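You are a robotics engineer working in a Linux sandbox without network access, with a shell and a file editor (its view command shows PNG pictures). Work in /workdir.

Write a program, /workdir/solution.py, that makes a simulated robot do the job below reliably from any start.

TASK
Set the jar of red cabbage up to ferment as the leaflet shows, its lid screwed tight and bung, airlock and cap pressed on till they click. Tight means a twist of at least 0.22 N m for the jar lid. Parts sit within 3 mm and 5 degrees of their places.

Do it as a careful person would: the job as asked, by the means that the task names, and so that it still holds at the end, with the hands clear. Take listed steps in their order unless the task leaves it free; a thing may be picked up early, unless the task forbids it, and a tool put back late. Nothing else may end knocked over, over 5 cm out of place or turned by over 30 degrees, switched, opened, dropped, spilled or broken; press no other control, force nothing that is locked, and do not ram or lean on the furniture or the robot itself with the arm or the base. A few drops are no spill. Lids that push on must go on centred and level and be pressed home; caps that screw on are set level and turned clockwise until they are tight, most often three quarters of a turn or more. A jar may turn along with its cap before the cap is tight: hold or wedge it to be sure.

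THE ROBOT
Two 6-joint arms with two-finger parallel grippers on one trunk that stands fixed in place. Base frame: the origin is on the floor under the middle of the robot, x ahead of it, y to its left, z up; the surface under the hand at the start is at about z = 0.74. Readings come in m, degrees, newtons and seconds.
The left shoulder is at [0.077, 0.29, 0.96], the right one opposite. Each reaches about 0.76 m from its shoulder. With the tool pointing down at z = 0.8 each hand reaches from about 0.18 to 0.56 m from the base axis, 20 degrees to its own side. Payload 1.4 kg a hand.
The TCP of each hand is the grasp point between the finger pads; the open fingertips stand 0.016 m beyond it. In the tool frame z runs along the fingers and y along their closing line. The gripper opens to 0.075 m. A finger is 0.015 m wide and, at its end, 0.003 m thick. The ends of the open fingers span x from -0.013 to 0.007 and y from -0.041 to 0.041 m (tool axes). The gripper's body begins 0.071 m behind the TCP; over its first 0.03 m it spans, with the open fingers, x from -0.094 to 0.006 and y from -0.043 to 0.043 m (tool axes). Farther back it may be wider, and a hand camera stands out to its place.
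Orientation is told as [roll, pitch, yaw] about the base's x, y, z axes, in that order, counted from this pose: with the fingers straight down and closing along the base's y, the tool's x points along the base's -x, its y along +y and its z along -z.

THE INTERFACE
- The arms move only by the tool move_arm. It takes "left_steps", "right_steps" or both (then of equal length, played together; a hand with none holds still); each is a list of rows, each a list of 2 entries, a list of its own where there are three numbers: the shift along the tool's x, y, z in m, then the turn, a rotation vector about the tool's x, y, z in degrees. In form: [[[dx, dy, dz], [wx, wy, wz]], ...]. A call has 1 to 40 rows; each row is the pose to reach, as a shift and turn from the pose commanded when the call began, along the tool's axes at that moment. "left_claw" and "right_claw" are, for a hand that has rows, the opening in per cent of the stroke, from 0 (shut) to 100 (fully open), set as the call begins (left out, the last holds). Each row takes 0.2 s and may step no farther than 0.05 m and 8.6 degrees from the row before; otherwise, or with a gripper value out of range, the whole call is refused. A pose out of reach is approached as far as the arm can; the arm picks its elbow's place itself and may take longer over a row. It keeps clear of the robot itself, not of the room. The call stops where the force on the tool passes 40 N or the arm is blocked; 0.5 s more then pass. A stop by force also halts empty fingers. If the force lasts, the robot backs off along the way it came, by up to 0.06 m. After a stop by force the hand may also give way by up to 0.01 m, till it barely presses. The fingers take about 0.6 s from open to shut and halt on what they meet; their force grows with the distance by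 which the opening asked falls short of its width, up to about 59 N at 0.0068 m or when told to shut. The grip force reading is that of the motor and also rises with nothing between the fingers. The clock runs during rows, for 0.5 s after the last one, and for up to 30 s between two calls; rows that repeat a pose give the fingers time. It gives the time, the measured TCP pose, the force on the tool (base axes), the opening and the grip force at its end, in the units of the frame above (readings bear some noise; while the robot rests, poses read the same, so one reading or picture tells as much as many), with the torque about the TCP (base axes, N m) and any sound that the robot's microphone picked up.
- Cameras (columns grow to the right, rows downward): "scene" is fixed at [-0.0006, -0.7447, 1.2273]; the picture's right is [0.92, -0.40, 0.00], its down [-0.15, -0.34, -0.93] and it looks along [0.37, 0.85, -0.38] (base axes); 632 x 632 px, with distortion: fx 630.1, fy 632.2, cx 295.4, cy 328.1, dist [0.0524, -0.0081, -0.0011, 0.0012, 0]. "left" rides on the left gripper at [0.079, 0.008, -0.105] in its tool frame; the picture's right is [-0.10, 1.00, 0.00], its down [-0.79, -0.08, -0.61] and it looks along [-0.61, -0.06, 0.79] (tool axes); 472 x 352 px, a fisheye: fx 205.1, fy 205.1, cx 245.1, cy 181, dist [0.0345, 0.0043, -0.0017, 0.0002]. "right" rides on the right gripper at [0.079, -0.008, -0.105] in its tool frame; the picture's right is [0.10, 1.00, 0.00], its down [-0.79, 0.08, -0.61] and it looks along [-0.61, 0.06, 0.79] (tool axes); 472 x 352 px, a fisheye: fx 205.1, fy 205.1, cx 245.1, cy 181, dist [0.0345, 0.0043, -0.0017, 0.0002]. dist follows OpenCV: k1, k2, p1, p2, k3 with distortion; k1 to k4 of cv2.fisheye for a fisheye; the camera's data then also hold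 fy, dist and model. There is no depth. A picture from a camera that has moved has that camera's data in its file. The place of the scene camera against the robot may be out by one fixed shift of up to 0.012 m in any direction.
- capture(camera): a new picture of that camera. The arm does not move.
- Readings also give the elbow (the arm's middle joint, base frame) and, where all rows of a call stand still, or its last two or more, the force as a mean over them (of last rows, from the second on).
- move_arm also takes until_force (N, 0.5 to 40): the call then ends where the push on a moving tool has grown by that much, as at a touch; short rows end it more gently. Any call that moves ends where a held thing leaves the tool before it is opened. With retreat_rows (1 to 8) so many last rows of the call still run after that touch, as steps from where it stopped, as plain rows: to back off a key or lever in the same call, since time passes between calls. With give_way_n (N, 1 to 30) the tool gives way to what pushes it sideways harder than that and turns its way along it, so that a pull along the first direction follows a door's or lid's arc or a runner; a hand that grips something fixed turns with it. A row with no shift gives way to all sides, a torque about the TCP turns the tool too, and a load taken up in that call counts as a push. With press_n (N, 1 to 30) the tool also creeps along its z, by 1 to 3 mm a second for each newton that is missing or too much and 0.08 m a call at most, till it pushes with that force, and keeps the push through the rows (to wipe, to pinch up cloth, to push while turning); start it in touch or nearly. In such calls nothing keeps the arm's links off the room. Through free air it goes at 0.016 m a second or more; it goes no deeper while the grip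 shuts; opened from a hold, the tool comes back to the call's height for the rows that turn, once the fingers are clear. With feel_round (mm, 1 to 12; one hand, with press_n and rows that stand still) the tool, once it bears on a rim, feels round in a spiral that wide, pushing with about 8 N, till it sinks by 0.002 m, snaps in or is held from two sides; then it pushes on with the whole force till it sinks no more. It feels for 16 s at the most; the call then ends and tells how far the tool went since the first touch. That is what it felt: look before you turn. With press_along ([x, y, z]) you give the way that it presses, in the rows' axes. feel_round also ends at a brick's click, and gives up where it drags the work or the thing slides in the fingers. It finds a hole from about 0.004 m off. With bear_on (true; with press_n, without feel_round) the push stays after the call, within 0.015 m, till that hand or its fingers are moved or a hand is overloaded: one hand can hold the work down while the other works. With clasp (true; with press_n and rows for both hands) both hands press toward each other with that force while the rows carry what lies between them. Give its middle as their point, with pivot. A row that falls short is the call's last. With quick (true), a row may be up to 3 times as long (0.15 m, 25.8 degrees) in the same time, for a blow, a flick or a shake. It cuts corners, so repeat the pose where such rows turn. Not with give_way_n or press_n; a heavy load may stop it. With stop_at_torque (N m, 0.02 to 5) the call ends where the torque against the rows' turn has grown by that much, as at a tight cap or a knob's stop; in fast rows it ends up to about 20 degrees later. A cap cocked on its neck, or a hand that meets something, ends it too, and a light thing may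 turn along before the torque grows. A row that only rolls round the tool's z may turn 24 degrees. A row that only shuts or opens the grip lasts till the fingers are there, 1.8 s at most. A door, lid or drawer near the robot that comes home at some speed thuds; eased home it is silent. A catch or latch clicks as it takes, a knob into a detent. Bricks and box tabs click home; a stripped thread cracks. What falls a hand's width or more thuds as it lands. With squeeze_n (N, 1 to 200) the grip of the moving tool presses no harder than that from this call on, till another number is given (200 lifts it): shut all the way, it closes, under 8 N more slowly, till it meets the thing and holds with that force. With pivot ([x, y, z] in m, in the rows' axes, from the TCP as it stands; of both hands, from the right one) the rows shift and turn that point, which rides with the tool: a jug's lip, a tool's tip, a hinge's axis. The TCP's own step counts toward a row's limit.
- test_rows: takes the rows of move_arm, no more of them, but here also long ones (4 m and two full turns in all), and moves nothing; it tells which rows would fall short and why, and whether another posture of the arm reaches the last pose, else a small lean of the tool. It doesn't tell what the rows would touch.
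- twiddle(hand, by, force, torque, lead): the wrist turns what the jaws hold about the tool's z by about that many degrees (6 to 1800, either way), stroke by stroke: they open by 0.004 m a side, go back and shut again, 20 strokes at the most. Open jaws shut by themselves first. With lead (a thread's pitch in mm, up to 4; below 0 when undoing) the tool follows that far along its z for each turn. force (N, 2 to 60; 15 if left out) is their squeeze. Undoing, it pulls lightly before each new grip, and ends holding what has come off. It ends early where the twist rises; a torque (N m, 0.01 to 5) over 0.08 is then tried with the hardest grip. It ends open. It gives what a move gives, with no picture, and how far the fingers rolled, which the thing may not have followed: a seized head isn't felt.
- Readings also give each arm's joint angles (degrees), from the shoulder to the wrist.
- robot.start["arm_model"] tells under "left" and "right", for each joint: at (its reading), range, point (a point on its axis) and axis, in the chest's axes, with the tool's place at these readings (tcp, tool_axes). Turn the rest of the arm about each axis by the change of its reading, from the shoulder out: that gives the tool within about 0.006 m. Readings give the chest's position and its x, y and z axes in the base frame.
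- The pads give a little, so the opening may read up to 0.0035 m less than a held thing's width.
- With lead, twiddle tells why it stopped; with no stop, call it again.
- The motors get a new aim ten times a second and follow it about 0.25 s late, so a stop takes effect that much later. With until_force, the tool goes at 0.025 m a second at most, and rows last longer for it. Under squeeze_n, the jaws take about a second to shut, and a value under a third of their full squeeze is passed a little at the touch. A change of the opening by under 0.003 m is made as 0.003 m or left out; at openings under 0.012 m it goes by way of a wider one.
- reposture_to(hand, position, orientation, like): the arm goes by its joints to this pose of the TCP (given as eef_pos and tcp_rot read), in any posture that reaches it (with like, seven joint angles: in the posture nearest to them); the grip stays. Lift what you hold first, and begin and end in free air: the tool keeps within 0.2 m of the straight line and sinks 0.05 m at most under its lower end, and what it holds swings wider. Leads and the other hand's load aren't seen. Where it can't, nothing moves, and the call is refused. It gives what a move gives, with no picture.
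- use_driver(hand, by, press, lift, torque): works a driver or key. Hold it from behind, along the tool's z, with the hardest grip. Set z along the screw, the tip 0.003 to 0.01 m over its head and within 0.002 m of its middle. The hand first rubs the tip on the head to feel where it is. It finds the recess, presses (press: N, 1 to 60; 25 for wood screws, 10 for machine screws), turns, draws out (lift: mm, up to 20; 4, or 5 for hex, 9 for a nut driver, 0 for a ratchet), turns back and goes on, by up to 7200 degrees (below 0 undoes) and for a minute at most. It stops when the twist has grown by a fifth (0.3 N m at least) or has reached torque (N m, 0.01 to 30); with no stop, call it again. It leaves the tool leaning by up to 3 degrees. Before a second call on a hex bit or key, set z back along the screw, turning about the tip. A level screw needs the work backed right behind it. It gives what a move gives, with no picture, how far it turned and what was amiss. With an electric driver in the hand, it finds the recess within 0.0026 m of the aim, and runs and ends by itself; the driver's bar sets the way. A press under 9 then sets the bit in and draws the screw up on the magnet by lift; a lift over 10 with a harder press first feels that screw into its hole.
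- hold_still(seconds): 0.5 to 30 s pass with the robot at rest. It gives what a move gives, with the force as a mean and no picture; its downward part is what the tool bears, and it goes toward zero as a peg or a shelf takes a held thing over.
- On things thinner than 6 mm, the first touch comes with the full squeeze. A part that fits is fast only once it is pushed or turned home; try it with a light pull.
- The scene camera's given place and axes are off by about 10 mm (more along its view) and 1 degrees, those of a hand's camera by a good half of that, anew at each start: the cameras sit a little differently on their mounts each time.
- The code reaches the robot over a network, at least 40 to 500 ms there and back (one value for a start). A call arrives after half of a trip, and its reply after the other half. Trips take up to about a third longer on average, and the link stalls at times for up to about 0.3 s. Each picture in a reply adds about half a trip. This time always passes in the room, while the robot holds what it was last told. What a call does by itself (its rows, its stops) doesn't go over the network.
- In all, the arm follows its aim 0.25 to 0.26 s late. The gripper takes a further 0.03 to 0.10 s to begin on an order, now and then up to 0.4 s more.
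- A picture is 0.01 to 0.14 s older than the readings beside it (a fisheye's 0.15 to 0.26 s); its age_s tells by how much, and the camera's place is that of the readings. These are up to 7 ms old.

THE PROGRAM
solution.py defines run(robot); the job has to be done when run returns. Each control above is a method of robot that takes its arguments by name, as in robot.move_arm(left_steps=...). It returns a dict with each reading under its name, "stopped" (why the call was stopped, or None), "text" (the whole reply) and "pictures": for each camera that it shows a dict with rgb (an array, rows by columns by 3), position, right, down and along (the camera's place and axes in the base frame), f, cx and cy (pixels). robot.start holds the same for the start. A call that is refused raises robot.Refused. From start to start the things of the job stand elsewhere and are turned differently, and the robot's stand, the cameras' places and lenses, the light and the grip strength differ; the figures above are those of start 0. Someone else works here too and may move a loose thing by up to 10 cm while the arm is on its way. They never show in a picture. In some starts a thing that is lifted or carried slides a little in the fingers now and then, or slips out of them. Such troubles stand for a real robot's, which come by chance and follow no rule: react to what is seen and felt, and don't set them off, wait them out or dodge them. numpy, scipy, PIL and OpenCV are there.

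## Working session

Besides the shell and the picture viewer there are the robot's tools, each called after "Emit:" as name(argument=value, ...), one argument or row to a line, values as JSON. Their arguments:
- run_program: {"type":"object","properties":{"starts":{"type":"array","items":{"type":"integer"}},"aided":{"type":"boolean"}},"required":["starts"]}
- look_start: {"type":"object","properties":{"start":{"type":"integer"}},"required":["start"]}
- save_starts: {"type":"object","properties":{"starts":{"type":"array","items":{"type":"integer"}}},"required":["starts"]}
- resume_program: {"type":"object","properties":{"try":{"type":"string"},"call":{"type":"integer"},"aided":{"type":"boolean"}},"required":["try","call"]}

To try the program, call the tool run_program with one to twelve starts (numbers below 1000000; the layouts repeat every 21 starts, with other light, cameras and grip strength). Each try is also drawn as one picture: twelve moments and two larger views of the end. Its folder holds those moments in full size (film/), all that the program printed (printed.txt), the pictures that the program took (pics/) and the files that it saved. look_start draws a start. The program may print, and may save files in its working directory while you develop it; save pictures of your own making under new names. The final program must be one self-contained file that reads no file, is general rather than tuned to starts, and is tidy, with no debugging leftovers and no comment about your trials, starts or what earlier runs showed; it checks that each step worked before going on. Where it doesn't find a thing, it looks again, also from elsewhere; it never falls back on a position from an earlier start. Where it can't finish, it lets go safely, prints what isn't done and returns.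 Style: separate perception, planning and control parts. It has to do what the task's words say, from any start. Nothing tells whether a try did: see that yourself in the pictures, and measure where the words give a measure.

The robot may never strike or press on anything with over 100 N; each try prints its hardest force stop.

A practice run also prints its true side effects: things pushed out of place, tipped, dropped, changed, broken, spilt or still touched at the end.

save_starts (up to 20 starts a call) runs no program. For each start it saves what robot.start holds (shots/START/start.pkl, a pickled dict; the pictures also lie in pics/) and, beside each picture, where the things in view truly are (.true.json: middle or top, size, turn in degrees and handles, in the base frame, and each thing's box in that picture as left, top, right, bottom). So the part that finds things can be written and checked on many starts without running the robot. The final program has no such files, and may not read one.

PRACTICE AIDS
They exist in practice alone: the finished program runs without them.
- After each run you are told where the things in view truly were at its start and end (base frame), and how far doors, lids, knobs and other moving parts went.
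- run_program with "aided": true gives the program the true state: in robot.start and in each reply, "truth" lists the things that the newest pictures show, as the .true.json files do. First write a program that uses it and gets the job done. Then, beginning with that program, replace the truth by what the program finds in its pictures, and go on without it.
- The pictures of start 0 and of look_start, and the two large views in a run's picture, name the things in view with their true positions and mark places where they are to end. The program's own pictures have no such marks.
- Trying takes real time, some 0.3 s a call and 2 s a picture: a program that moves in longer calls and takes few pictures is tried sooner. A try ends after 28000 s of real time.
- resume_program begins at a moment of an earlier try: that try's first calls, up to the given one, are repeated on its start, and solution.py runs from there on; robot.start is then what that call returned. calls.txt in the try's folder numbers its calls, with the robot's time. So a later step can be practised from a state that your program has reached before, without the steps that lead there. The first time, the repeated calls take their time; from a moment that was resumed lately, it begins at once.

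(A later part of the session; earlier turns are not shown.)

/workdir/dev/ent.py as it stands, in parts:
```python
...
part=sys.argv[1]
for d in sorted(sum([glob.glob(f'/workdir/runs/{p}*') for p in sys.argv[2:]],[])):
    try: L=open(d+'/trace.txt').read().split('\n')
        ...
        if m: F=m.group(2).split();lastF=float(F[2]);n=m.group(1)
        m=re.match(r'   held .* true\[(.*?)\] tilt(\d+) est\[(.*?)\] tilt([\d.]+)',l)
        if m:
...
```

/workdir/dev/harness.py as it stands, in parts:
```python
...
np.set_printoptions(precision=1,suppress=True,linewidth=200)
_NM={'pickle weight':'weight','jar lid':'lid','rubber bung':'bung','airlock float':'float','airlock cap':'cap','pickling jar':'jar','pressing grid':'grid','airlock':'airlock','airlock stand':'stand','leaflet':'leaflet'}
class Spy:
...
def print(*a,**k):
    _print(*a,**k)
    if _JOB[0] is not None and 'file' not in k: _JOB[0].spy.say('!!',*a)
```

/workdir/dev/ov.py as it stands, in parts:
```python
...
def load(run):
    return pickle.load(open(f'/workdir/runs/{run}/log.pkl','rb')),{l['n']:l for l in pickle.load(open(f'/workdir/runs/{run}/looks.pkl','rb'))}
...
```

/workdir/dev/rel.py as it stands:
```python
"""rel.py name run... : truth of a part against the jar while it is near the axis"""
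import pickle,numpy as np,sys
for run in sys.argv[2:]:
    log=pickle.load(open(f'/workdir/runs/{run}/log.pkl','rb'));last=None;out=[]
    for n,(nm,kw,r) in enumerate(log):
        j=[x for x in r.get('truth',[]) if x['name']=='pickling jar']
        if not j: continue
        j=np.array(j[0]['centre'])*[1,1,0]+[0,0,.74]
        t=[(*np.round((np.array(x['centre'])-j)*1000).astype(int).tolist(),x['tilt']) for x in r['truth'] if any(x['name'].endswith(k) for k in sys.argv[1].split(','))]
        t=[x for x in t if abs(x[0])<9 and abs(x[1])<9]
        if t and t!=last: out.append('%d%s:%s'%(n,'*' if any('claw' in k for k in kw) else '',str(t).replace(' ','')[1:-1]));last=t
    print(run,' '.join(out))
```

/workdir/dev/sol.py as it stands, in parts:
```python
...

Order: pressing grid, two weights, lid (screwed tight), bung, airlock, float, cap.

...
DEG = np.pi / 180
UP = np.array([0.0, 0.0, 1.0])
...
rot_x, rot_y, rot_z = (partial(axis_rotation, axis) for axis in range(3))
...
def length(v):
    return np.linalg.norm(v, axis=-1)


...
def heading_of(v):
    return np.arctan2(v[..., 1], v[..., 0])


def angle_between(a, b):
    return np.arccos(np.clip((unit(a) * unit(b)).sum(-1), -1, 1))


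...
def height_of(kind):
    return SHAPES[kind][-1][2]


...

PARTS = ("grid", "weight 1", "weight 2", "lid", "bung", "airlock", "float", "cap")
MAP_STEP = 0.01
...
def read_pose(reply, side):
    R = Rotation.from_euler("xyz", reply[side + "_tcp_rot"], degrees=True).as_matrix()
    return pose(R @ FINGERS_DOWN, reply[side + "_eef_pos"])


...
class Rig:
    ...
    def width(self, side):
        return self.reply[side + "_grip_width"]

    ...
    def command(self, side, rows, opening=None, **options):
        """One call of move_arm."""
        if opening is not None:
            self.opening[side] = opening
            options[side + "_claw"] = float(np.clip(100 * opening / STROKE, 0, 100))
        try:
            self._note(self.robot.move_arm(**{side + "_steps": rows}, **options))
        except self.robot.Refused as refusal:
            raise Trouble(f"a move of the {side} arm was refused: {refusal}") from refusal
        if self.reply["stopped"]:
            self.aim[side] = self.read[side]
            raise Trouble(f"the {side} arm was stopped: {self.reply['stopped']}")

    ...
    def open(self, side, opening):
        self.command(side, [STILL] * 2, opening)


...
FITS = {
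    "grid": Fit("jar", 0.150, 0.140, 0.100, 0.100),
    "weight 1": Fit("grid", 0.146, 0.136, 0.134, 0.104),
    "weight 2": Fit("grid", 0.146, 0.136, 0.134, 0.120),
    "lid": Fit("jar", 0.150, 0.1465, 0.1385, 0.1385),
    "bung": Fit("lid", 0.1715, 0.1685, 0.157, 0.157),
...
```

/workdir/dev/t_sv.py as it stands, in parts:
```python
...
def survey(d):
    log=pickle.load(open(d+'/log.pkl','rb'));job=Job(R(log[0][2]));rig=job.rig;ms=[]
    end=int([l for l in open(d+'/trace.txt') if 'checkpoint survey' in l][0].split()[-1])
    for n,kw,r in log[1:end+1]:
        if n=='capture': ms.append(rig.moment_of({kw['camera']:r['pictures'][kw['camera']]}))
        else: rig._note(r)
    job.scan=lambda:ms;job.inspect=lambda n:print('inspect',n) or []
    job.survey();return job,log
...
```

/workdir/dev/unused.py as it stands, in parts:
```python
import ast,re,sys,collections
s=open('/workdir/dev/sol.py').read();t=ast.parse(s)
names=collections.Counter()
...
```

```bash
cd /workdir && awk '/-- enter cap/,/fallen off/' runs/034_start44/trace.txt | cut -c1-220 | head -75; python3 dev/rel.py cap 034_start44 034_start61 | cut -c1-1500
```

```text
-- enter cap
#533 t730 move l n4 d[12.4 -1.2 16.1]  -> p[ 573.8   16.6 1017.1] F[-0.3  0.   0.3] M[0.01, -0.01, 0.03] w40.8 g16  
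#534 t732 move l n3 d[ 0.3 -0.4  1. ]  -> p[ 574.    15.2 1015.3] F[-0.7  0.7  0.1] M[0.01, 0.05, -0.04] w40.8 g17  
#535 capture left
#536 capture right
   seen l.lid:86/102 l.bung:32/38 l.cap:163/171 l.airlock:50/130 r.cab:13/81 r.jar:13/51 r.lid:103/130 r.bung:14/20 r.cap:34/47 r.airlock:39/59
   held cap true[  2.  -1. 257.] tilt1 est[  2.   -1.4 257.6] tilt0.4 err[-0.  -0.4  0.6] inhand [ 1.  -0.2  5.3] sd [0.4 0.1 0.6]
#537 t734 move l n3 d[ 0.3  0.6 -0.1]  -> p[ 574.    15.4 1014.3] F[-0.7  0.5 -0.2] M[0.05, 0.02, 0.01] w40.8 g17  
#538 t735 move l n3 d[-0.4  0.3 -0.3]  -> p[ 575.1   15.9 1015.3] F[-1.5  0.8 -0.6] M[0.01, -0.01, 0.0] w40.8 g16  
#539 t736 move l n3 d[ 0.2 -0.2 -0.3]  -> p[ 574.    16.1 1013.4] F[ 1.8 -1.   0.3] M[-0.04, -0.03, -0.01] w40.8 g16  
#540 capture left
#541 capture right
   seen l.lid:87/104 l.bung:33/40 l.cap:164/172 l.airlock:62/116 r.cab:10/83 r.jar:12/51 r.lid:105/126 r.bung:14/20 r.cap:35/47 r.airlock:36/54
   held cap true[  1.  -2. 254.] tilt1 est[  1.2  -2.  255. ] tilt0.3 err[0.2 0.  1. ] inhand [ 0.9 -0.1  5.4] sd [0.4 0.1 0.5]
#542 t738 move l n3 d[-1.3  1.9 -0.7]  -> p[ 575.3   16.9 1015.7] F[-0.9  0.5 -0.9] M[-0.03, -0.02, 0.03] w40.8 g17  
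#543 t739 move l n3 d[ 0.1  0.3 -0.2]  -> p[ 575.8   17.8 1016.7] F[-0.8  0.3 -0.6] M[-0.05, -0.01, 0.03] w40.8 g17  
#544 t740 move l n3 d[ 0.5 -0.2  0.1]  -> p[ 574.9   17.9 1015.6] F[-1.2  0.4 -0.9] M[-0.02, 0.01, -0.04] w40.8 g16  
#545 capture left
#546 capture right
   seen l.lid:89/104 l.bung:34/40 l.cap:162/170 l.airlock:61/127 r.cab:12/82 r.jar:12/50 r.lid:103/130 r.bung:14/20 r.cap:35/48 r.airlock:38/59
   held cap true[  1.  -1. 257.] tilt1 est[  1.8  -0.3 257.5] tilt0.2 err[0.8 0.7 0.5] inhand [ 0.9 -0.1  5.4] sd [0.3 0.1 0.5]
#547 t743 move l n6 d[ 7.9 -0.2  6.2]  -> p[ 577.7   15.7 1010.8] F[-0.1 -0.3  2.7] M[0.06, 0.07, 0.01] w40.8 g16  
#548 capture left
#549 capture right
   slid [-0.8  0.  -0.6] 1.999999999999999
   seen l.lid:84/102 l.bung:35/42 l.cap:108/115 l.airlock:61/118 r.cab:12/80 r.jar:13/50 r.lid:105/130 r.bung:13/20 r.cap:33/47 r.airlock:38/58
   held cap true[  5.  -2. 253.] tilt2 est[  5.2  -2.3 253.9] tilt1.8 err[ 0.2 -0.3  0.9] inhand [ 0.6 -0.   4.9] sd [0.5 0.2 0.7]
#550 t744 move l n3 d[-0.1 -0.1  0.9]  -> p[ 578.2   14.9 1010.7] F[-1.3  0.6  1.9] M[0.01, 0.03, 0.0] w40.8 g16  
#551 t746 move l n3 d[ 3.5 -0.   0.2]  -> p[ 578.1   14.7 1010.4] F[-1.8  1.1  1.3] M[0.02, -0.01, -0.01] w40.8 g16  
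#552 t747 move l n3 d[ 3.4 -0.   0.4]  -> p[ 579.1   15.5 1009.3] F[-0.2  0.1  3. ] M[-0.02, -0.02, 0.02] w40.8 g16  
#553 t748 move l n3 d[ 6.6 -0.1  0.9]  -> p[ 578.8   15.5 1007.9] F[ 0.9 -0.2  3.5] M[0.02, -0.03, 0.03] w40.8 g16  
#554 t749 move l n3 d[ 6.5 -0.1  0.9]  -> p[ 578.8   15.1 1005.5] F[ 0.4 -0.3  3.9] M[0.02, 0.04, 0.02] w40.8 g16  
#555 t750 move l n3 d[ 6.1 -0.1  1.5]  -> p[ 578.4   14.7 1003.4] F[ 1.8 -0.4  5.1] M[-0.05, -0.01, 0.01] w40.8 g16  
#556 t752 move l n3 d[ 6.5 -0.1  0.9]  -> p[ 578.9   15.5 1001. ] F[ 1.4 -0.8  7. ] M[0.03, 0.03, 0.02] w40.6 g17  
#557 t754 move l n4 d[-31.7   0.3  -3.6]  -> p[ 579.5   14.9 1003.9] F[ 1.5 -0.5  0.7] M[0.01, -0.02, 0.02] w40.6 g17  
#558 capture left
#559 capture right
   seen l.lid:96/113 l.bung:36/44 l.cap:14/101 l.airlock:57/117 r.cab:11/81 r.jar:13/50 r.lid:104/130 r.bung:14/20 r.cap:16/40 r.airlock:39/55
   held cap true[  6.  -3. 247.] tilt36 est[  6.8  -2.6 246.7] tilt1.3 err[ 0.8  0.4 -0.3] inhand [0.7 0.  4.4] sd [0.4 0.2 0.6]
-- press_home cap
#560 t755 move l n3 d[0. 0. 0.] {'squeeze_n': 40, 'left_claw': 0.0} -> p[ 579.4   14.7 1003.9] F[ 1.1 -0.5 -0.1] M[0.0, -0.05, 0.02] w40.3 g38  
#561 t756 move l n3 d[ 4.  -0.2  1.7]  -> p[ 579.4   14.3 1003.3] F[ 1.6 -0.7  3.1] M[0.04, 0.04, -0.04] w40.3 g38  
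#562 t758 move l n3 d[ 3.5 -0.   0.1]  -> p[ 579.2   14.3 1002.9] F[-0.4  0.2  1.8] M[0.04, -0.01, -0.03] w40.3 g38  
#563 t759 move l n3 d[ 3.6 -0.  -0.1]  -> p[ 579.5   14.4 1002.6] F[ 0.8 -0.6  4.7] M[0.05, 0.03, -0.04] w40.3 g38  
#564 t760 move l n3 d[ 7.1 -0.   0. ]  -> p[ 579.2   14.4 1002.1] F[ 1.2 -0.2  5. ] M[0.04, 0.04, -0.04] w40.3 g38  
#565 t761 move l n3 d[ 7.3 -0.  -0.3]  -> p[ 578.8   14.3 1001.4] F[ 0.9 -0.7  7. ] M[0.04, 0.04, 0.01] w40.3 g37  
#566 t762 move l n3 d[ 7.3 -0.  -0.3]  -> p[ 579.1   15.2 1001.1] F[ 1.5 -0.8  6.7] M[0.02, 0.05, -0.01] w40.3 g38  
#567 t764 move l n3 d[ 6.3 -0.1  0.4]  -> p[ 578.5   14.9 1000. ] F[ 1.8 -0.8  8.6] M[0.04, 0.02, 0.01] w40.3 g38  
#568 t765 move l n3 d[5.8 0.  0.2]  -> p[578.2  15.  998.5] F[ 1.3 -0.8  9.7] M[-0.07, -0.01, -0.06] w40.3 g38  
#569 t766 move l n3 d[ 5.7 -0.1  0.9]  -> p[577.7  15.5 998.3] F[ 1.8 -0.4 10. ] M[0.01, 0.07, -0.06] w40.3 g38  
#570 t767 move l n3 d[5.5 0.2 0.6]  -> p[577.8  15.6 997.7] F[ 2.5 -1.1 12.8] M[0.01, 0.07, -0.01] w40.3 g38  
#571 t768 move l n3 d[ 4.4  0.1 -0.4]  -> p[577.4  14.9 997.2] F[ 1.8 -0.9 12. ] M[0.04, 0.06, -0.09] w40.3 g38  
#572 t770 move l n3 d[ 4.  -0.1  1.7]  -> p[577.2  14.2 996.5] F[ 1.4 -0.9 14.8] M[-0.01, 0.12, -0.04] w40.3 g38  
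#573 t771 move l n3 d[ 5.5 -0.2 -0.5]  -> p[577.   14.3 996.2] F[ 2.2 -1.3 14.2] M[-0.03, 0.07, -0.03] w40.3 g38  
#574 t772 move l n3 d[ 2.9 -0.2  1.7]  -> p[577.2  14.3 995.3] F[ 0.2 -0.4 15.1] M[-0.01, 0.03, -0.03] w40.3 g38  
#575 t773 move l n3 d[ 6.4 -0.1  0.6]  -> p[577.5  15.2 994.5] F[ 1.6 -0.6 15.8] M[0.01, -0.01, 0.01] w40.3 g38  
#576 t774 move l n3 d[4.3 0.1 1. ]  -> p[577.   14.9 991.7] F[ 1.2 -0.3 17. ] M[0.02, 0.05, -0.02] w40.3 g38  
#577 t776 move l n3 d[4.1 0.2 1.9]  -> p[577.   14.3 990.6] F[ 1.3 -0.9 18.4] M[-0.01, 0.04, -0.01] w40.3 g38  
#578 t777 move l n3 d[ 4.2 -0.2  0.8]  -> p[577.3  13.9 990. ] F[ 1.3 -0.5 19.1] M[0.01, 0.03, -0.05] w40.3 g37  
#579 t778 move l n3 d[4.2 0.1 0.9]  -> p[578.1  14.  988.9] F[ 1.1 -0.2 20. ] M[-0.03, 0.05, -0.07] w40.3 g37  
#580 t779 move l n3 d[4.4 0.2 1. ]  -> p[577.7  13.  987.9] F[ 1.  -0.3 21.1] M[-0.01, 0.07, -0.07] w40.3 g37  
#581 t781 move l n7 d[-99.6   0.4 -33.2]  -> p[ 582.5   12.6 1008.7] F[ 2.7 -1.3 -0.4] M[-0.02, -0.02, 0.01] w40.3 g37  
#582 t782 move l n2 d[0. 0. 0.] {'left_claw': 64.0} -> p[ 581.    13.9 1006.5] F[ 1.9 -0.8 -0.1] M[-0.04, -0.04, -0.04] w48.4 g0  
#583 t784 move l n6 d[-31.8   0.3 -20.1]  -> p[ 581.9   14.7 1045. ] F[-2.5  1.2 -0.7] M[0.01, 0.0, -0.01] w48.4 g0  
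-- press_again cap
-- grasp cap left
#584 t789 move r n21 d[ 316.5   51.5 -339.6]  -> p[ 225.2 -496.3 1059.5] F[ 0.4 -0.9  0.8] M[0.02, 0.01, 0.04] w74.9 g0  
#585 t791 move l n7 d[ 2.3 -0.7 -9. ] {'left_claw': 77.33} -> p[ 573.3   18.1 1048.8] F[-1.7  1.3 -0.8] M[-0.01, 0.01, 0.04] w58.2 g0  
#586 capture left
   seen l.lid:72/87 l.bung:20/26 l.cap:0/151 l.airlock:21/74
#587 t793 move l n5 d[19.4 -1.3 17.3]  -> p[ 571.3   18.3 1019.5] F[ 3.3 -1.8  1.2] M[0.01, 0.01, 0.0] w58.2 g0  
#588 capture left
   seen l.cab:0/17 l.lid:101/112 l.bung:26/32 l.cap:0/163 l.airlock:40/90
#589 t795 move l n3 d[ 6.8 -1.1  7.6]  -> p[ 571.8   16.3 1009.5] F[ 2.  -1.2  0.8] M[-0.02, -0.01, -0.01] w58.2 g0  
#590 t799 move l n3 d[0. 0. 0.] {'squeeze_n': 20, 'left_claw': 0.0} -> p[ 571.8   16.5 1010.4] F[ 0.1  0.  -0.1] M[-0.02, -0.03, -0.02] w0.0 g27  
034_start44 529:(-3,3,277,2) 530*:(-3,3,278,2) 533:(2,0,259,1) 534:(2,-1,257,1) 537:(1,-2,256,1) 538:(2,-2,257,1) 539:(1,-2,254,1) 542:(2,-2,257,1) 543:(2,-1,258,1) 544:(1,-1,257,1) 547:(5,-2,253,2) 550:(5,-3,253,3) 552:(6,-3,252,7) 553:(6,-3,251,12) 554:(6,-3,250,20) 555:(6,-3,248,28) 556:(6,-3,247,36) 563:(7,-3,247,36) 564:(6,-3,247,36) 566:(6,-3,247,37) 569:(6,-3,247,38) 571:(7,-3,246,38) 572:(7,-3,246,39) 574:(7,-3,246,40) 576:(7,-4,246,42) 577:(8,-4,246,43) 578:(8,-4,245,45) 665:(0,-1,276,0) 669:(1,-1,256,1) 670:(1,-2,255,1) 673:(1,-1,256,0) 674:(1,-2,259,0) 678:(1,-1,256,1) 681:(3,-1,253,2) 684:(3,-2,253,2) 685:(4,-2,253,2) 686:(4,-2,253,3) 687:(4,-2,252,7) 688:(4,-2,251,9) 689:(3,-1,251,9) 692:(2,-1,253,9) 693:(0,1,253,3) 694:(0,1,254,3) 697:(0,1,256,1) 698:(0,0,256,1) 701:(1,0,257,1) 702:(0,0,256,1) 705:(0,0,258,1) 708:(0,0,248,1) 711*:(0,0,246,1) 712:(0,1,245,1) 713:(0,1,243,1) 714:(0,0,242,1) 717:(0,0,242,0) 718:(0,0,242,1) 719:(0,0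,241,0) 720:(0,0,241,1) 721:(0,0,241,0) 722:(0,0,241,1) 725:(0,1,241,0) 726:(0,0,241,0) 727:(0,0,241,1) 728:(0,0,241,0) 729:(0,0,241,1) 730:(0,0,240,0) 731:(-1,1,241,0) 732*:(0,0,240,0)
034_start61 444:(-3,1,275,0) 448:(1,-1,259,0) 449:(0,-1,259,0) 451:(3,-2,252,4) 456:(3,-2,251,8) 457:(3,-2,249,16) 458:(3,-2,248,20) 459:(4,-2,249,20) 467:(4,-2,248,21) 468:(3,-2,248,24) 469:(3,-2,247,26) 471:(3,-2,247,27) 473:(4,-2,247,28) 475:(4,-2,247,29) 476:(4,-2,247,30) 477:(5,-2,247,32) 478:(5,-2,247,33) 479:(5,-3,247,33) 480:(5,-3,248,34) 481*:(5,-3,247,34) 489*:(5,-3,248,34) 490*:(5,-2,247,34) 496:(5,-2,247,33) 497:(5,-2,247,34) 500:(5,-2,247,33) 501:(5,-2,247,34) 502:(5,-2,247,33) 506:(5,-2,247,34) 507:(5,-2,247,33) 508:(6,-3,251,33) 509*:(5,-2,247,34) 540*:(5,-2,248,33) 541*:(5,-2,247,33) 546:(5,-2,247,34) 547:(5,-2,247,33) 551:(5,-2,247,32) 556:(5,-2,247,33) 558:(5,-2,247,34) 559:(7,-2,249,34) 597:(8,-1,247,42)
```

```bash
cd /workdir && cat > dev/ent2.py <<'EOF'
"""ent2.py prefix... : true place (ahead, beside) of each part before each lowering, and how it ended"""
import sys,glob,re,pickle,numpy as np
sys.path.insert(0,'/workdir/dev')
from sol import *
NM={'weight':'pickle weight','lid':'jar lid','bung':'rubber bung','float':'airlock float','cap':'airlock cap','grid':'pressing grid','airlock':'airlock'}
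res={}
for d in sorted(sum([glob.glob(f'/workdir/runs/{p}*') for p in sys.argv[1:]],[])):
    try: L=open(d+'/trace.txt').read().split('\n');log=pickle.load(open(d+'/log.pkl','rb'))
    except Exception: continue
    part=None;prev=None
    for l in L:
        if l.startswith('-- enter '): part=l[9:].strip();prev=None;low=None;continue
        if l[:2] in('--','!!','=='): part=None
        if not part: continue
        m=re.match(r'#(\d+) t\d+ move (.) n(\d+) d\[(.*?)\] .*F\[(.*?)\]',l)
        if m:
            n=int(m.group(1));side='left' if m.group(2)=='l' else 'right';dd=np.array(m.group(4).split(),float)
            T=read_pose(log[n][2],side);dz=(T[:3,:3]@dd)[2]
            if prev is not None and dz<-6.5 and int(m.group(3))>=5 and prev[2]<1000*(FITS[part].entry+0.009+height_of(part.split()[0])/2): low=(prev,T,float(m.group(5).split()[2]),side)
        m=re.match(r'   held .* true\[(.*?)\] tilt(\d+) est\[(.*?)\] tilt([\d.]+)',l)
        if m:
            t=np.array(m.group(1).split(),float)
            if low is not None:
                p,T,F,side=low;h=heading_of(T[:3,1])-np.pi/2;R=rot_z(-h)
                ok=t[2]/1000-height_of(part.split()[0])/2<(FITS[part].entry+FITS[part].inside)/2+0.0003 and int(m.group(2))<6
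                res.setdefault(part.split()[0],[]).append((d.split('/')[-1].replace('start',''),(R@p)[:2],(R@t)[:2],ok,F,np.degrees(angle_between(T[:3,2],-UP))));low=None
            prev=t
for k,v in res.items():
    a=np.array([x[1] for x in v]);ok=np.array([x[3] for x in v])
    print(k,len(v),'fail',(~ok).sum(),'mean',a.mean(0).round(2),'sd',a.std(0).round(2))
    print('    fails:',' '.join('%s(%.1f,%.1f)>(%.1f,%.1f)F%.0f t%.0f'%(x[0],*x[1],*x[2],x[4],x[5]) for x in v if not x[3]))
    print('    ok ahead',np.sort(a[ok,0]).round(1).tolist())
EOF
python3 dev/ent2.py 022 025 026 028 03
```

```text
grid 56 fail 0 mean [0.49 0.07] sd [1.05 0.76]
    fails: 
    ok ahead [-2.2, -1.8, -1.8, -1.6, -1.4, -0.9, -0.9, -0.9, -0.6, -0.2, -0.2, 0.0, 0.0, 0.0, 0.0, 0.0, 0.0, 0.0, 0.0, 0.0, 0.0, 0.1, 0.4, 0.7, 0.7, 0.8, 0.8, 0.8, 0.8, 0.8, 0.8, 0.8, 0.8, 0.9, 0.9, 0.9, 0.9, 0.9, 0.9, 0.9, 0.9, 0.9, 1.2, 1.2, 1.3, 1.3, 1.3, 1.4, 1.4, 1.6, 1.9, 1.9, 2.0, 2.2, 2.2, 2.8]
weight 84 fail 0 mean [0.59 0.19] sd [1.31 1.04]
    fails: 
    ok ahead [-3.1, -3.1, -2.6, -2.2, -1.8, -1.8, -1.4, -1.2, -1.2, -1.2, -0.9, -0.9, -0.9, -0.9, -0.7, -0.5, -0.5, -0.4, -0.3, -0.2, -0.1, 0.0, 0.0, 0.0, 0.0, 0.0, 0.0, 0.1, 0.1, 0.3, 0.3, 0.3, 0.4, 0.5, 0.6, 0.7, 0.8, 0.8, 0.9, 0.9, 0.9, 0.9, 0.9, 0.9, 0.9, 0.9, 0.9, 1.0, 1.0, 1.0, 1.0, 1.0, 1.1, 1.4, 1.4, 1.4, 1.4, 1.4, 1.5, 1.5, 1.5, 1.5, 1.7, 1.7, 1.8, 1.8, 1.8, 1.8, 1.8, 1.8, 1.9, 1.9, 1.9, 1.9, 1.9, 2.0, 2.0, 2.0, 2.1, 2.2, 2.2, 2.2, 2.6, 3.0]
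lid 28 fail 0 mean [ 0.16 -0.27] sd [0.95 0.68]
    fails: 
    ok ahead [-1.8, -1.4, -1.4, -1.4, -0.9, -0.7, -0.6, -0.6, 0.0, 0.0, 0.0, 0.0, 0.0, 0.0, 0.4, 0.5, 0.5, 0.5, 0.6, 0.8, 0.8, 0.9, 1.0, 1.2, 1.3, 1.3, 1.4, 1.9]
bung 32 fail 7 mean [ 0.97 -0.01] sd [1.43 1.06]
    fails: 028_9(1.3,-0.5)>(1.8,-1.3)F2 t48 033_0(6.4,-0.2)>(7.9,-1.5)F2 t90 033_0(3.0,-1.1)>(3.6,-0.4)F2 t90 033_0(2.5,3.1)>(5.5,2.0)F2 t90 033_0(1.7,-2.7)>(3.7,-1.7)F3 t84 033_0(4.2,0.6)>(7.0,0.9)F2 t82 033_0(-0.8,0.6)>(-2.2,0.4)F1 t79
    ok ahead [-0.9, -0.3, 0.0, 0.0, 0.0, 0.0, 0.0, 0.0, 0.0, 0.3, 0.4, 0.5, 0.6, 0.6, 0.6, 0.7, 0.8, 0.8, 0.9, 0.9, 0.9, 0.9, 1.4, 1.6, 2.2]
airlock 66 fail 53 mean [ 0.95 -0.19] sd [1.49 0.72]
    fails: 022_12(0.4,-0.9)>(3.1,0.4)F5 t54 022_3(-1.2,1.9)>(-1.2,1.9)F2 t98 025_13(-0.9,-0.4)>(-1.9,-0.8)F6 t43 025_5(0.0,0.0)>(0.8,-0.6)F5 t62 025_6(-2.9,0.7)>(-1.0,0.2)F1 t88 025_7(1.4,0.0)>(2.1,-0.7)F2 t104 025_7(0.7,0.7)>(2.1,0.7)F1 t104 025_8(0.8,-0.6)>(1.4,0.2)F3 t99 025_8(1.4,0.3)>(1.7,-1.1)F2 t100 025_8(0.8,-0.6)>(2.2,-0.3)F3 t101 025_8(1.7,-1.1)>(0.8,-0.6)F3 t103 025_8(2.2,-0.3)>(2.2,-0.3)F2 t103 025_8(1.4,0.3)>(1.4,0.3)F3 t104 025_8(1.4,0.4)>(2.7,0.7)F3 t103 025_8(2.2,-0.1)>(2.2,-0.1)F2 t103 025_8(2.2,-0.2)>(3.1,-0.7)F3 t102 025_8(2.2,-0.1)>(3.6,0.2)F2 t103 025_8(2.2,-0.4)>(3.0,-0.9)F2 t102 025_8(3.0,-1.0)>(3.6,-0.1)F2 t102 025_8(1.6,-1.2)>(2.2,-0.4)F2 t101 025_8(2.2,-0.4)>(2.2,-0.4)F3 t101 025_8(3.0,-0.9)>(3.9,-1.5)F2 t102 025_8(2.2,-0.3)>(1.4,0.2)F3 t102 025_8(2.8,0.5)>(3.6,-0.1)F2 t102 025_8(2.4,-1.7)>(3.8,-1.5)F2 t102 025_8(2.2,-0.3)>(2.2,-0.3)F3 t101 025_8(1.4,0.2)>(2.2,-0.3)F3 t101 025_8(2.2,-0.4)>(1.4,0.2)F3 t103 025_8(1.6,-1.2)>(2.2,-0.4)F3 t101 025_8(2.2,-0.3)>(2.2,-0.3)F2 t102 025_8(2.8,0.5)>(2.2,-0.3)F2 t103 025_8(1.4,0.3)>(2.2,-0.3)F3 t102 025_8(0.8,-0.6)>(0.8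,-0.6)F3 t103 025_8(0.8,-0.6)>(0.8,-0.6)F3 t103 025_8(1.4,0.2)>(1.4,0.2)F3 t103 025_8(1.4,0.3)>(0.8,-0.6)F2 t102 025_8(1.4,0.3)>(2.8,0.5)F2 t104 025_8(2.2,-0.3)>(1.6,-1.1)F1 t103 025_8(0.8,-0.6)>(4.4,-0.6)F2 t103 025_8(1.4,0.2)>(2.2,-0.3)F3 t103 025_8(2.2,-0.3)>(0.8,-0.6)F2 t102 025_8(2.8,0.5)>(2.8,0.5)F2 t103 026_8(0.2,-1.4)>(1.6,-1.2)F2 t100 028_0(0.9,0.4)>(2.2,-0.0)F2 t92 028_11(0.9,0.3)>(1.3,-0.6)F3 t90 028_14(2.1,-0.7)>(3.5,-0.7)F2 t98 028_14(1.4,-1.4)>(1.4,-1.4)F2 t98 030_9(-2.4,-1.8)>(0.0,0.0)F2 t101 033_0(1.3,-0.5)>(2.7,-1.0)F3 t91 034_44(3.1,0.6)>(4.0,1.1)F1 t93 034_44(0.9,0.5)>(1.7,1.0)F1 t92 034_46(-0.9,0.5)>(-0.4,1.4)F1 t97 034_61(-4.2,-0.1)>(-5.7,-0.1)F3 t30
    ok ahead [-2.2, -1.6, -0.9, -0.5, -0.5, -0.4, -0.2, 0.0, 0.0, 0.4, 0.8, 0.8, 1.3]
float 25 fail 0 mean [0.23 0.06] sd [1.1  0.64]
    fails: 
    ok ahead [-3.2, -2.2, -1.0, -0.8, 0.0, 0.0, 0.0, 0.0, 0.0, 0.0, 0.0, 0.3, 0.4, 0.4, 0.6, 0.6, 0.8, 0.9, 0.9, 0.9, 1.0, 1.3, 1.3, 1.4, 2.1]
cap 26 fail 5 mean [ 0.5 -0.1] sd [0.82 0.54]
    fails: 028_11(0.3,-0.9)>(3.2,0.0)F3 t47 030_9(1.3,-0.5)>(2.2,-0.0)F3 t44 034_44(1.4,-0.4)>(5.3,0.6)F3 t55 034_44(1.4,-0.4)>(3.1,0.5)F6 t48 034_61(0.4,-0.9)>(3.5,-0.7)F6 t36
    ok ahead [-1.2, -1.0, -0.8, 0.0, 0.0, 0.0, 0.0, 0.0, 0.0, 0.0, 0.2, 0.4, 0.5, 0.7, 0.8, 0.9, 1.3, 1.3, 1.3, 1.9, 2.0]
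```

```bash
cd /workdir && cat > dev/drop.py <<'EOF'
"""drop.py prefix... : how weights, grid and float move as they are let go"""
import sys,glob,re,pickle,numpy as np
sys.path.insert(0,'/workdir/dev')
from sol import *
NM={'weight':'pickle weight','float':'airlock float','grid':'pressing grid'}
for part in('grid','weight 1','weight 2','float'):
  print('==',part)
  for d in sorted(sum([glob.glob(f'/workdir/runs/{p}*') for p in sys.argv[1:]],[])):
    try: L=open(d+'/trace.txt').read().split('\n');log=pickle.load(open(d+'/log.pkl','rb'))
    except Exception: continue
    on=False
    for l in L:
        if l.startswith('-- enter '): on=l[9:].strip()==part;continue
        if l[:2] in('!!','=='): on=False
        m=on and re.match(r'#(\d+) t\d+ move (.) n2 .*claw',l)
        if not m: continue
        n=int(m.group(1));side='left' if m.group(2)=='l' else 'right';T=read_pose(log[n][2],side);R=rot_z(-(heading_of(T[:3,1])-np.pi/2))
        def pos(n,nm):
            tr=log[n][2].get('truth') or [];j=[np.array(x['centre']) for x in tr if x['name']=='pickling jar']
            c=[np.array(x['centre'])-j[0]*[1,1,0]-[0,0,.74] for x in tr if x['name']==nm and j]
            c=[x for x in c if length(x[:2])<.012]
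            return R@max(c,key=lambda x:x[2])*1000 if c else np.full(3,np.nan)
        k=NM[part.split()[0]];a,b=pos(n-1,k),pos(n+1,k);g0,g1=pos(n-1,NM['grid']),pos(n+1,NM['grid'])
        dh=R@(T[:3,3]-read_pose(log[n-3][2],side)[:3,3])*1000 if log[n-3][0]=='move_arm' else np.zeros(3)
        f=lambda v:'(%4.1f,%4.1f)'%tuple(v[:2])
        print('%-7s %s tilt%3.0f fall%3.0f from%s jump%s end%s grid%s>%s hand%s w%.1f'%(d.split('/')[-1].replace('start',''),side[0],angle_between(T[:3,2],-UP)/DEG,a[2]-b[2],f(a),f(b-a),f(b),f(g0),f(g1),f(dh),log[n-3][2][side+'_grip_width']*1000))
        on=False
EOF
python3 dev/drop.py 025 026 028 034
```

```text
== grid
025_13  l tilt 17 fall  0 from( 0.0, 0.0) jump(-0.6, 0.8) end(-0.6, 0.8) grid( 0.0, 0.0)>(-0.6, 0.8) hand( 0.4,-0.3) w10.9
025_5   l tilt 39 fall  2 from(-0.9,-0.4) jump( 0.0, 0.0) end(-0.9,-0.4) grid(-0.9,-0.4)>(-0.9,-0.4) hand( 0.9, 0.2) w10.9
025_6   l tilt 59 fall  0 from( 0.1,-1.4) jump( 0.0, 0.0) end( 0.1,-1.4) grid( 0.1,-1.4)>( 0.1,-1.4) hand( 0.6, 0.0) w10.9
025_7   l tilt 35 fall  3 from(-1.0,-0.3) jump( 0.0, 0.0) end(-1.0,-0.3) grid(-1.0,-0.3)>(-1.0,-0.3) hand( 0.1, 0.0) w10.9
025_8   l tilt 52 fall  0 from(-0.6,-0.8) jump( 0.0, 0.0) end(-0.6,-0.8) grid(-0.6,-0.8)>(-0.6,-0.8) hand(-0.0, 0.9) w10.9
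026_17  l tilt 50 fall  1 from( 0.7, 1.2) jump( 0.3,-1.0) end( 1.0, 0.3) grid( 0.7, 1.2)>( 1.0, 0.3) hand( 0.1, 0.3) w10.9
026_8   l tilt 51 fall  1 from( 0.6, 0.8) jump( 0.0, 0.0) end( 0.6, 0.8) grid( 0.6, 0.8)>( 0.6, 0.8) hand( 0.0, 0.2) w10.9
028_0   l tilt 31 fall  2 from( 0.4,-0.9) jump( 0.9, 0.4) end( 1.3,-0.5) grid( 0.4,-0.9)>( 1.3,-0.5) hand( 0.9,-0.4) w11.0
028_10  l tilt 44 fall  1 from( 1.4,-0.3) jump( 0.0, 0.0) end( 1.4,-0.3) grid( 1.4,-0.3)>( 1.4,-0.3) hand( 0.0, 0.1) w11.1
028_11  l tilt 29 fall  0 from( 1.9, 0.7) jump( 0.0, 0.0) end( 1.9, 0.7) grid( 1.9, 0.7)>( 1.9, 0.7) hand(-0.1, 0.2) w10.9
028_13  l tilt 18 fall  0 from( 0.0, 0.0) jump( 0.0, 0.0) end( 0.0, 0.0) grid( 0.0, 0.0)>( 0.0, 0.0) hand( 0.2, 0.0) w10.9
028_14  l tilt 37 fall  2 from( 0.0, 0.0) jump( 1.0, 0.1) end( 1.0, 0.1) grid( 0.0, 0.0)>( 1.0, 0.1) hand( 1.1, 0.1) w11.0
028_9   l tilt 39 fall  3 from( 0.9, 0.4) jump( 0.0, 0.0) end( 0.9, 0.4) grid( 0.9, 0.4)>( 0.9, 0.4) hand( 0.6,-0.9) w10.9
034_43  l tilt 29 fall  2 from( 0.9, 0.4) jump( 0.0, 0.0) end( 0.9, 0.4) grid( 0.9, 0.4)>( 0.9, 0.4) hand(-0.1,-0.2) w11.0
034_44  l tilt 47 fall  0 from( 0.4, 1.4) jump( 0.0, 0.0) end( 0.4, 1.4) grid( 0.4, 1.4)>( 0.4, 1.4) hand( 1.9,-0.1) w10.9
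034_46  l tilt 51 fall  2 from( 1.8, 0.9) jump( 0.0, 0.0) end( 1.8, 0.9) grid( 1.8, 0.9)>( 1.8, 0.9) hand(-0.5, 0.3) w11.0
034_47  l tilt 40 fall  3 from( 0.9, 0.4) jump( 0.0, 0.0) end( 0.9, 0.4) grid( 0.9, 0.4)>( 0.9, 0.4) hand( 0.5,-0.3) w10.8
034_48  l tilt 58 fall  2 from( 1.4, 0.1) jump( 0.0, 0.0) end( 1.4, 0.1) grid( 1.4, 0.1)>( 1.4, 0.1) hand( 0.9,-0.1) w10.9
034_52  l tilt 44 fall  0 from( 1.6, 1.2) jump( 0.0, 0.0) end( 1.6, 1.2) grid( 1.6, 1.2)>( 1.6, 1.2) hand(-0.9,-0.3) w10.9
034_54  l tilt 27 fall  1 from( 0.0, 0.0) jump( 0.0, 0.0) end( 0.0, 0.0) grid( 0.0, 0.0)>( 0.0, 0.0) hand( 1.2,-0.1) w11.0
034_57  l tilt 16 fall  0 from( 1.0, 0.2) jump( 0.0, 0.0) end( 1.0, 0.2) grid( 1.0, 0.2)>( 1.0, 0.2) hand( 0.0,-0.1) w10.8
034_58  l tilt 44 fall  2 from( 0.0, 0.0) jump( 0.9, 0.4) end( 0.9, 0.4) grid( 0.0, 0.0)>( 0.9, 0.4) hand( 0.5, 0.2) w10.9
034_60  l tilt 28 fall  0 from( 0.6, 1.3) jump( 0.0, 0.0) end( 0.6, 1.3) grid( 0.6, 1.3)>( 0.6, 1.3) hand( 0.9,-0.0) w11.0
034_61  l tilt 25 fall  0 from( 0.9, 0.4) jump( 0.0, 0.0) end( 0.9, 0.4) grid( 0.9, 0.4)>( 0.9, 0.4) hand(-0.1,-0.1) w11.1
034_62  l tilt 18 fall  1 from( 0.0, 0.0) jump( 0.8, 0.7) end( 0.8, 0.7) grid( 0.0, 0.0)>( 0.8, 0.7) hand( 0.7, 0.4) w10.8
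== weight 1
025_13  r tilt 35 fall 19 from(-0.7, 0.7) jump( 0.0, 0.0) end(-0.7, 0.7) grid( 0.0, 0.0)>( 0.0, 0.0) hand( 0.3,-0.3) w53.0
025_5   l tilt 30 fall 15 from(-0.9,-0.4) jump( 0.9, 0.4) end( 0.0, 0.0) grid(-0.9,-0.4)>(-0.9,-0.4) hand( 0.9, 0.1) w52.1
025_6   r tilt 29 fall 18 from(-3.1,-0.4) jump(-0.2,-1.0) end(-3.3,-1.4) grid(-2.1,-0.6)>(-3.1,-0.4) hand( 1.4,-1.1) w52.9
025_7   l tilt 30 fall 15 from(-1.0,-0.3) jump( 1.0, 0.3) end( 0.0, 0.0) grid(-0.3, 1.0)>(-0.3, 1.0) hand( 1.6,-0.6) w52.4
025_8   r tilt 37 fall 21 from(-0.9, 0.3) jump( 0.3, 0.9) end(-0.6, 1.3) grid(-0.9, 0.3)>(-0.6, 1.3) hand( 1.5, 0.6) w52.8
026_17  l tilt 39 fall 17 from( 1.0, 0.3) jump(-1.2, 0.7) end(-0.3, 1.0) grid( 1.0, 0.3)>( 1.0, 0.3) hand( 1.2, 0.1) w53.2
026_8   r tilt 37 fall 19 from( 0.9,-0.3) jump( 0.9,-0.3) end( 1.9,-0.6) grid( 0.9,-0.3)>( 0.9,-0.3) hand( 0.9, 0.2) w52.8
028_0   l tilt 26 fall 12 from( 0.0, 0.0) jump( 0.9, 0.5) end( 0.9, 0.5) grid( 1.3,-0.4)>( 1.3,-0.4) hand( 0.2, 0.0) w51.8
028_10  r tilt 33 fall 21 from(-0.5,-0.9) jump( 0.0, 0.0) end(-0.5,-0.9) grid( 0.4,-1.4)>( 0.4,-1.4) hand( 1.3,-0.0) w52.1
028_11  l tilt 27 fall 12 from( 0.0, 0.0) jump( 0.3,-0.9) end( 0.3,-0.9) grid( 0.9, 0.3)>( 0.9, 0.3) hand( 2.2,-0.4) w52.3
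028_13  r tilt 36 fall 20 from( 1.4,-0.1) jump( 0.8, 0.7) end( 2.2, 0.6) grid( 0.8, 0.7)>( 0.8, 0.7) hand( 1.9, 0.1) w52.7
028_14  l tilt 41 fall 19 from(-0.1, 1.0) jump( 0.0, 0.0) end(-0.1, 1.0) grid( 1.0, 0.1)>( 1.0, 0.1) hand( 1.7, 0.2) w53.0
028_9   l tilt 38 fall 24 from( 0.0, 0.0) jump( 1.0,-0.1) end( 1.0,-0.1) grid( 0.0, 0.0)>( 1.0,-0.1) hand( 0.8,-0.0) w51.7
034_43  l tilt 25 fall 13 from( 0.9, 0.4) jump(-0.1,-2.2) end( 0.8,-1.8) grid( 0.9, 0.4)>( 0.4,-0.9) hand( 1.8, 0.2) w52.4
034_44  l tilt 41 fall 18 from( 0.0, 0.0) jump(-0.5, 0.9) end(-0.5, 0.9) grid( 0.9, 0.5)>( 0.0, 0.0) hand( 1.7, 0.5) w52.3
034_46  r tilt 41 fall 16 from( 0.9,-0.5) jump(-3.3,-1.5) end(-2.4,-2.1) grid( 0.9,-0.5)>(-2.4,-2.1) hand( 0.6,-1.1) w51.6
034_47  l tilt 34 fall 16 from( 0.9, 0.4) jump(-0.9,-0.4) end( 0.0, 0.0) grid( 1.8, 0.9)>( 0.9, 0.4) hand( 1.0, 0.6) w52.2
034_48  r tilt 29 fall 15 from( 0.0, 0.0) jump( 1.0,-0.2) end( 1.0,-0.2) grid( 0.0, 0.0)>( 0.0, 0.0) hand( 0.4, 0.1) w52.8
034_52  r tilt 35 fall 15 from( 0.9,-0.5) jump( 1.7,-1.0) end( 2.6,-1.5) grid( 0.9,-0.5)>( 1.2,-1.9) hand( 1.4, 0.8) w53.1
034_54  l tilt 27 fall 13 from( 0.0, 0.0) jump(-1.3, 2.7) end(-1.3, 2.7) grid( 0.9, 0.4)>(-0.9, 1.8) hand( 1.3, 0.2) w51.9
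034_57  l tilt 17 fall 11 from( 1.1,-0.9) jump( 0.8, 2.1) end( 1.9, 1.2) grid( 2.0, 0.2)>( 2.0, 0.2) hand( 0.1,-0.4) w51.9
034_58  l tilt 39 fall 16 from( 0.9, 0.4) jump(-0.6,-1.3) end( 0.4,-0.9) grid( 0.9, 0.4)>( 0.9, 0.4) hand( 1.9,-0.3) w53.2
034_60  l tilt 18 fall 11 from(-0.3, 0.9) jump( 1.3,-0.6) end( 0.9, 0.3) grid( 0.6, 1.3)>( 0.6, 1.3) hand( 1.6,-0.4) w52.0
034_61  l tilt 22 fall 12 from( 0.0, 0.0) jump(-1.3, 0.6) end(-1.3, 0.6) grid( 0.9, 0.4)>( 0.0, 0.0) hand( 1.0,-0.4) w53.2
034_62  l tilt 47 fall 21 from( 0.0, 0.0) jump( 6.3,-1.2) end( 6.3,-1.2) grid( 0.8, 0.7)>( 4.9,-1.1) hand( 2.2, 0.2) w53.3
== weight 2
025_13  l tilt 46 fall 10 from(-0.7, 0.7) jump( 0.0, 0.0) end(-0.7, 0.7) grid( 0.0, 0.0)>( 0.0, 0.0) hand( 2.1, 0.5) w53.0
025_5   l tilt 34 fall  7 from(-0.9,-0.4) jump( 0.9, 0.4) end( 0.0, 0.0) grid(-0.9,-0.4)>(-0.9,-0.4) hand( 0.6, 0.1) w52.1
025_6   l tilt 54 fall 11 from(-0.5,-2.2) jump( 0.0, 0.0) end(-0.5,-2.2) grid(-0.5,-2.2)>(-0.5,-2.2) hand( 1.6, 1.4) w53.0
025_7   l tilt 30 fall  2 from(-1.2, 0.7) jump( 0.0, 0.0) end(-1.2, 0.7) grid(-0.3, 1.0)>(-0.3, 1.0) hand( 0.3,-0.1) w51.7
025_8   l tilt 46 fall 10 from( 0.0, 0.0) jump( 0.0, 0.0) end( 0.0, 0.0) grid(-1.4,-0.4)>(-1.4,-0.4) hand( 0.3, 0.1) w52.5
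026_17  l tilt 39 fall  2 from( 0.3,-1.0) jump( 0.0, 0.0) end( 0.3,-1.0) grid( 1.0, 0.3)>( 1.0, 0.3) hand( 1.8,-0.1) w52.2
026_8   l tilt 47 fall 10 from( 0.8,-0.6) jump( 0.0, 0.0) end( 0.8,-0.6) grid( 1.4, 0.3)>( 0.8,-0.6) hand( 1.5,-1.3) w52.5
028_0   l tilt 26 fall  1 from( 0.0, 0.0) jump( 0.0, 0.0) end( 0.0, 0.0) grid( 1.3,-0.5)>( 1.3,-0.5) hand( 1.3, 0.1) w51.8
028_10  l tilt 38 fall  1 from( 0.8, 0.6) jump( 0.0, 0.0) end( 0.8, 0.6) grid( 1.4,-0.2)>( 1.4,-0.2) hand(-1.1, 1.1) w52.7
028_11  l tilt 25 fall  1 from( 0.9, 0.4) jump( 0.0, 0.0) end( 0.9, 0.4) grid( 0.9, 0.4)>( 0.9, 0.4) hand( 0.9,-0.7) w52.3
028_13  l tilt 48 fall  9 from( 1.4,-0.1) jump(-0.7, 0.7) end( 0.7, 0.7) grid( 0.7, 0.7)>( 0.7, 0.7) hand( 1.3,-0.5) w52.7
028_14  l tilt 37 fall  1 from( 0.8, 1.1) jump( 0.0, 0.0) end( 0.8, 1.1) grid( 1.0, 0.1)>( 0.8, 1.1) hand( 0.4,-1.4) w52.3
028_9   l tilt 38 fall  6 from( 1.3,-1.5) jump(-0.7, 0.7) end( 0.7,-0.7) grid( 1.4,-0.1)>( 1.4,-0.1) hand( 2.8, 0.5) w52.4
034_43  r tilt 49 fall  8 from( 1.5,-1.3) jump( 0.0, 0.0) end( 1.5,-1.3) grid( 0.8,-0.6)>( 0.8,-0.6) hand( 1.1,-0.7) w52.4
034_44  l tilt 43 fall  3 from( 1.4,-0.4) jump(-0.9,-0.5) end( 0.5,-0.9) grid( 0.0, 0.0)>( 0.0, 0.0) hand( 1.5, 0.7) w52.0
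034_46  l tilt 43 fall  7 from( 1.3, 1.8) jump( 0.0, 0.0) end( 1.3, 1.8) grid( 1.8, 0.9)>( 1.8, 0.9) hand( 1.3, 0.5) w51.6
034_47  l tilt 35 fall  0 from( 0.9, 0.4) jump( 0.0, 0.0) end( 0.9, 0.4) grid( 0.9, 0.4)>( 0.9, 0.4) hand( 1.1,-0.6) w51.6
034_52  l tilt 40 fall  3 from( 0.0, 0.0) jump(-0.5, 0.9) end(-0.5, 0.9) grid( 0.9, 0.5)>( 0.9, 0.5) hand( 0.9,-0.3) w52.5
034_54  l tilt 32 fall  8 from( 0.8,-4.0) jump( 0.0, 0.0) end( 0.8,-4.0) grid( 1.3,-2.7)>( 1.3,-2.7) hand( 0.9,-0.5) w51.7
034_57  l tilt 22 fall  2 from( 0.0, 0.0) jump( 0.0, 0.0) end( 0.0, 0.0) grid( 1.0, 0.1)>( 1.0, 0.1) hand(-0.2, 0.6) w52.5
034_58  l tilt 55 fall  7 from(-0.2,-2.2) jump( 0.6, 1.3) end( 0.4,-0.9) grid( 0.7,-1.9)>( 0.4,-0.9) hand( 1.2,-0.3) w52.8
034_60  l tilt 18 fall  2 from( 0.0, 0.0) jump( 0.0, 0.0) end( 0.0, 0.0) grid(-0.3, 0.9)>(-0.3, 0.9) hand(-0.1,-0.8) w52.0
034_61  l tilt 33 fall  1 from( 1.3,-0.5) jump( 0.0, 0.0) end( 1.3,-0.5) grid( 0.9, 0.4)>( 0.9, 0.4) hand( 2.1,-0.3) w51.4
== float
025_5   l tilt 44 fall 26 from( 0.9, 0.4) jump(-0.9,-0.4) end( 0.0, 0.0) grid(-0.9,-0.4)>(-0.9,-0.4) hand(-0.5, 0.2) w21.5
025_6   r tilt 48 fall 26 from(-1.2,-0.7) jump(-0.7, 1.2) end(-1.9, 0.5) grid(-3.2,-0.2)>(-3.2,-0.2) hand( 0.0, 0.0) w21.0
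025_7   l tilt 40 fall 25 from( 0.0, 0.0) jump( 0.0, 0.0) end( 0.0, 0.0) grid(-1.2, 0.7)>(-1.2, 0.7) hand( 1.6,-0.3) w21.5
026_17  l tilt 23 fall 27 from( 0.7, 1.2) jump( 0.0, 0.0) end( 0.7, 1.2) grid( 1.0, 0.3)>( 1.0, 0.3) hand( 1.2, 0.1) w21.3
026_8   r tilt 21 fall 29 from( 0.0, 0.0) jump( 0.9,-0.3) end( 0.9,-0.3) grid( 0.0, 0.0)>( 0.0, 0.0) hand( 0.0,-0.2) w21.5
028_0   l tilt 41 fall 27 from( 0.0, 0.0) jump(-1.3, 0.5) end(-1.3, 0.5) grid( 0.4,-0.9)>( 0.4,-0.9) hand( 0.0, 0.0) w21.1
028_10  r tilt 53 fall 24 from( 0.5, 0.9) jump(-1.2,-3.9) end(-0.7,-3.1) grid( 0.3,-1.4)>( 2.2,-0.2) hand(-1.2, 0.1) w21.3
028_11  l tilt 39 fall 26 from( 0.0, 0.0) jump( 1.3,-0.6) end( 1.3,-0.6) grid( 0.9, 0.3)>( 0.9, 0.3) hand( 1.0,-0.1) w21.3
028_13  l tilt 31 fall 29 from( 0.6,-0.8) jump(-2.2,-0.5) end(-1.6,-1.2) grid( 0.0, 0.0)>( 0.0, 0.0) hand(-0.0,-0.6) w21.1
028_14  l tilt 50 fall 23 from( 0.8, 1.1) jump( 0.1,-1.0) end( 1.0, 0.1) grid( 0.8, 1.1)>( 0.8, 1.1) hand(-0.1,-0.4) w21.2
034_43  l tilt 54 fall 26 from( 0.9, 0.4) jump( 2.2,-0.1) end( 3.1, 0.3) grid( 2.2,-0.1)>( 2.2,-0.1) hand( 0.0,-0.1) w21.3
034_44  l tilt 58 fall 25 from( 1.8,-1.3) jump( 0.0, 0.0) end( 1.8,-1.3) grid( 1.4,-0.4)>( 1.4,-0.4) hand( 0.1,-0.0) w21.3
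034_46  r tilt 57 fall 25 from(-0.9, 0.5) jump( 0.9,-0.5) end( 0.0, 0.0) grid( 1.7,-1.0)>( 1.7,-1.0) hand( 0.5,-0.4) w21.4
034_47  l tilt 51 fall 27 from( 0.4,-0.9) jump(-0.4, 0.9) end( 0.0, 0.0) grid( 0.0, 0.0)>( 0.0, 0.0) hand( 0.6, 0.2) w21.2
034_52  r tilt 54 fall 26 from( 0.0, 0.0) jump( 0.0, 0.0) end( 0.0, 0.0) grid( 0.9,-0.5)>( 0.9,-0.5) hand( 0.1,-0.2) w21.1
034_54  r tilt 54 fall 27 from( 1.4, 0.2) jump(-1.4,-0.2) end( 0.0, 0.0) grid(-1.8,-2.4)>(-1.8,-2.4) hand(-0.4, 0.2) w21.1
034_58  l tilt 55 fall 25 from( 0.4,-0.9) jump(-0.4, 0.9) end( 0.0, 0.0) grid( 0.8,-1.9)>( 0.8,-1.9) hand(-0.1, 1.0) w21.1
034_60  l tilt 33 fall 26 from( 0.9, 0.3) jump( 0.0, 0.0) end( 0.9, 0.3) grid( 0.6, 1.3)>( 0.6, 1.3) hand( 0.1, 0.4) w21.2
034_61  l tilt 46 fall 26 from( 0.4,-0.9) jump( 0.0, 0.0) end( 0.4,-0.9) grid( 0.9, 0.4)>( 0.9, 0.4) hand(-0.4,-0.1) w21.3
```

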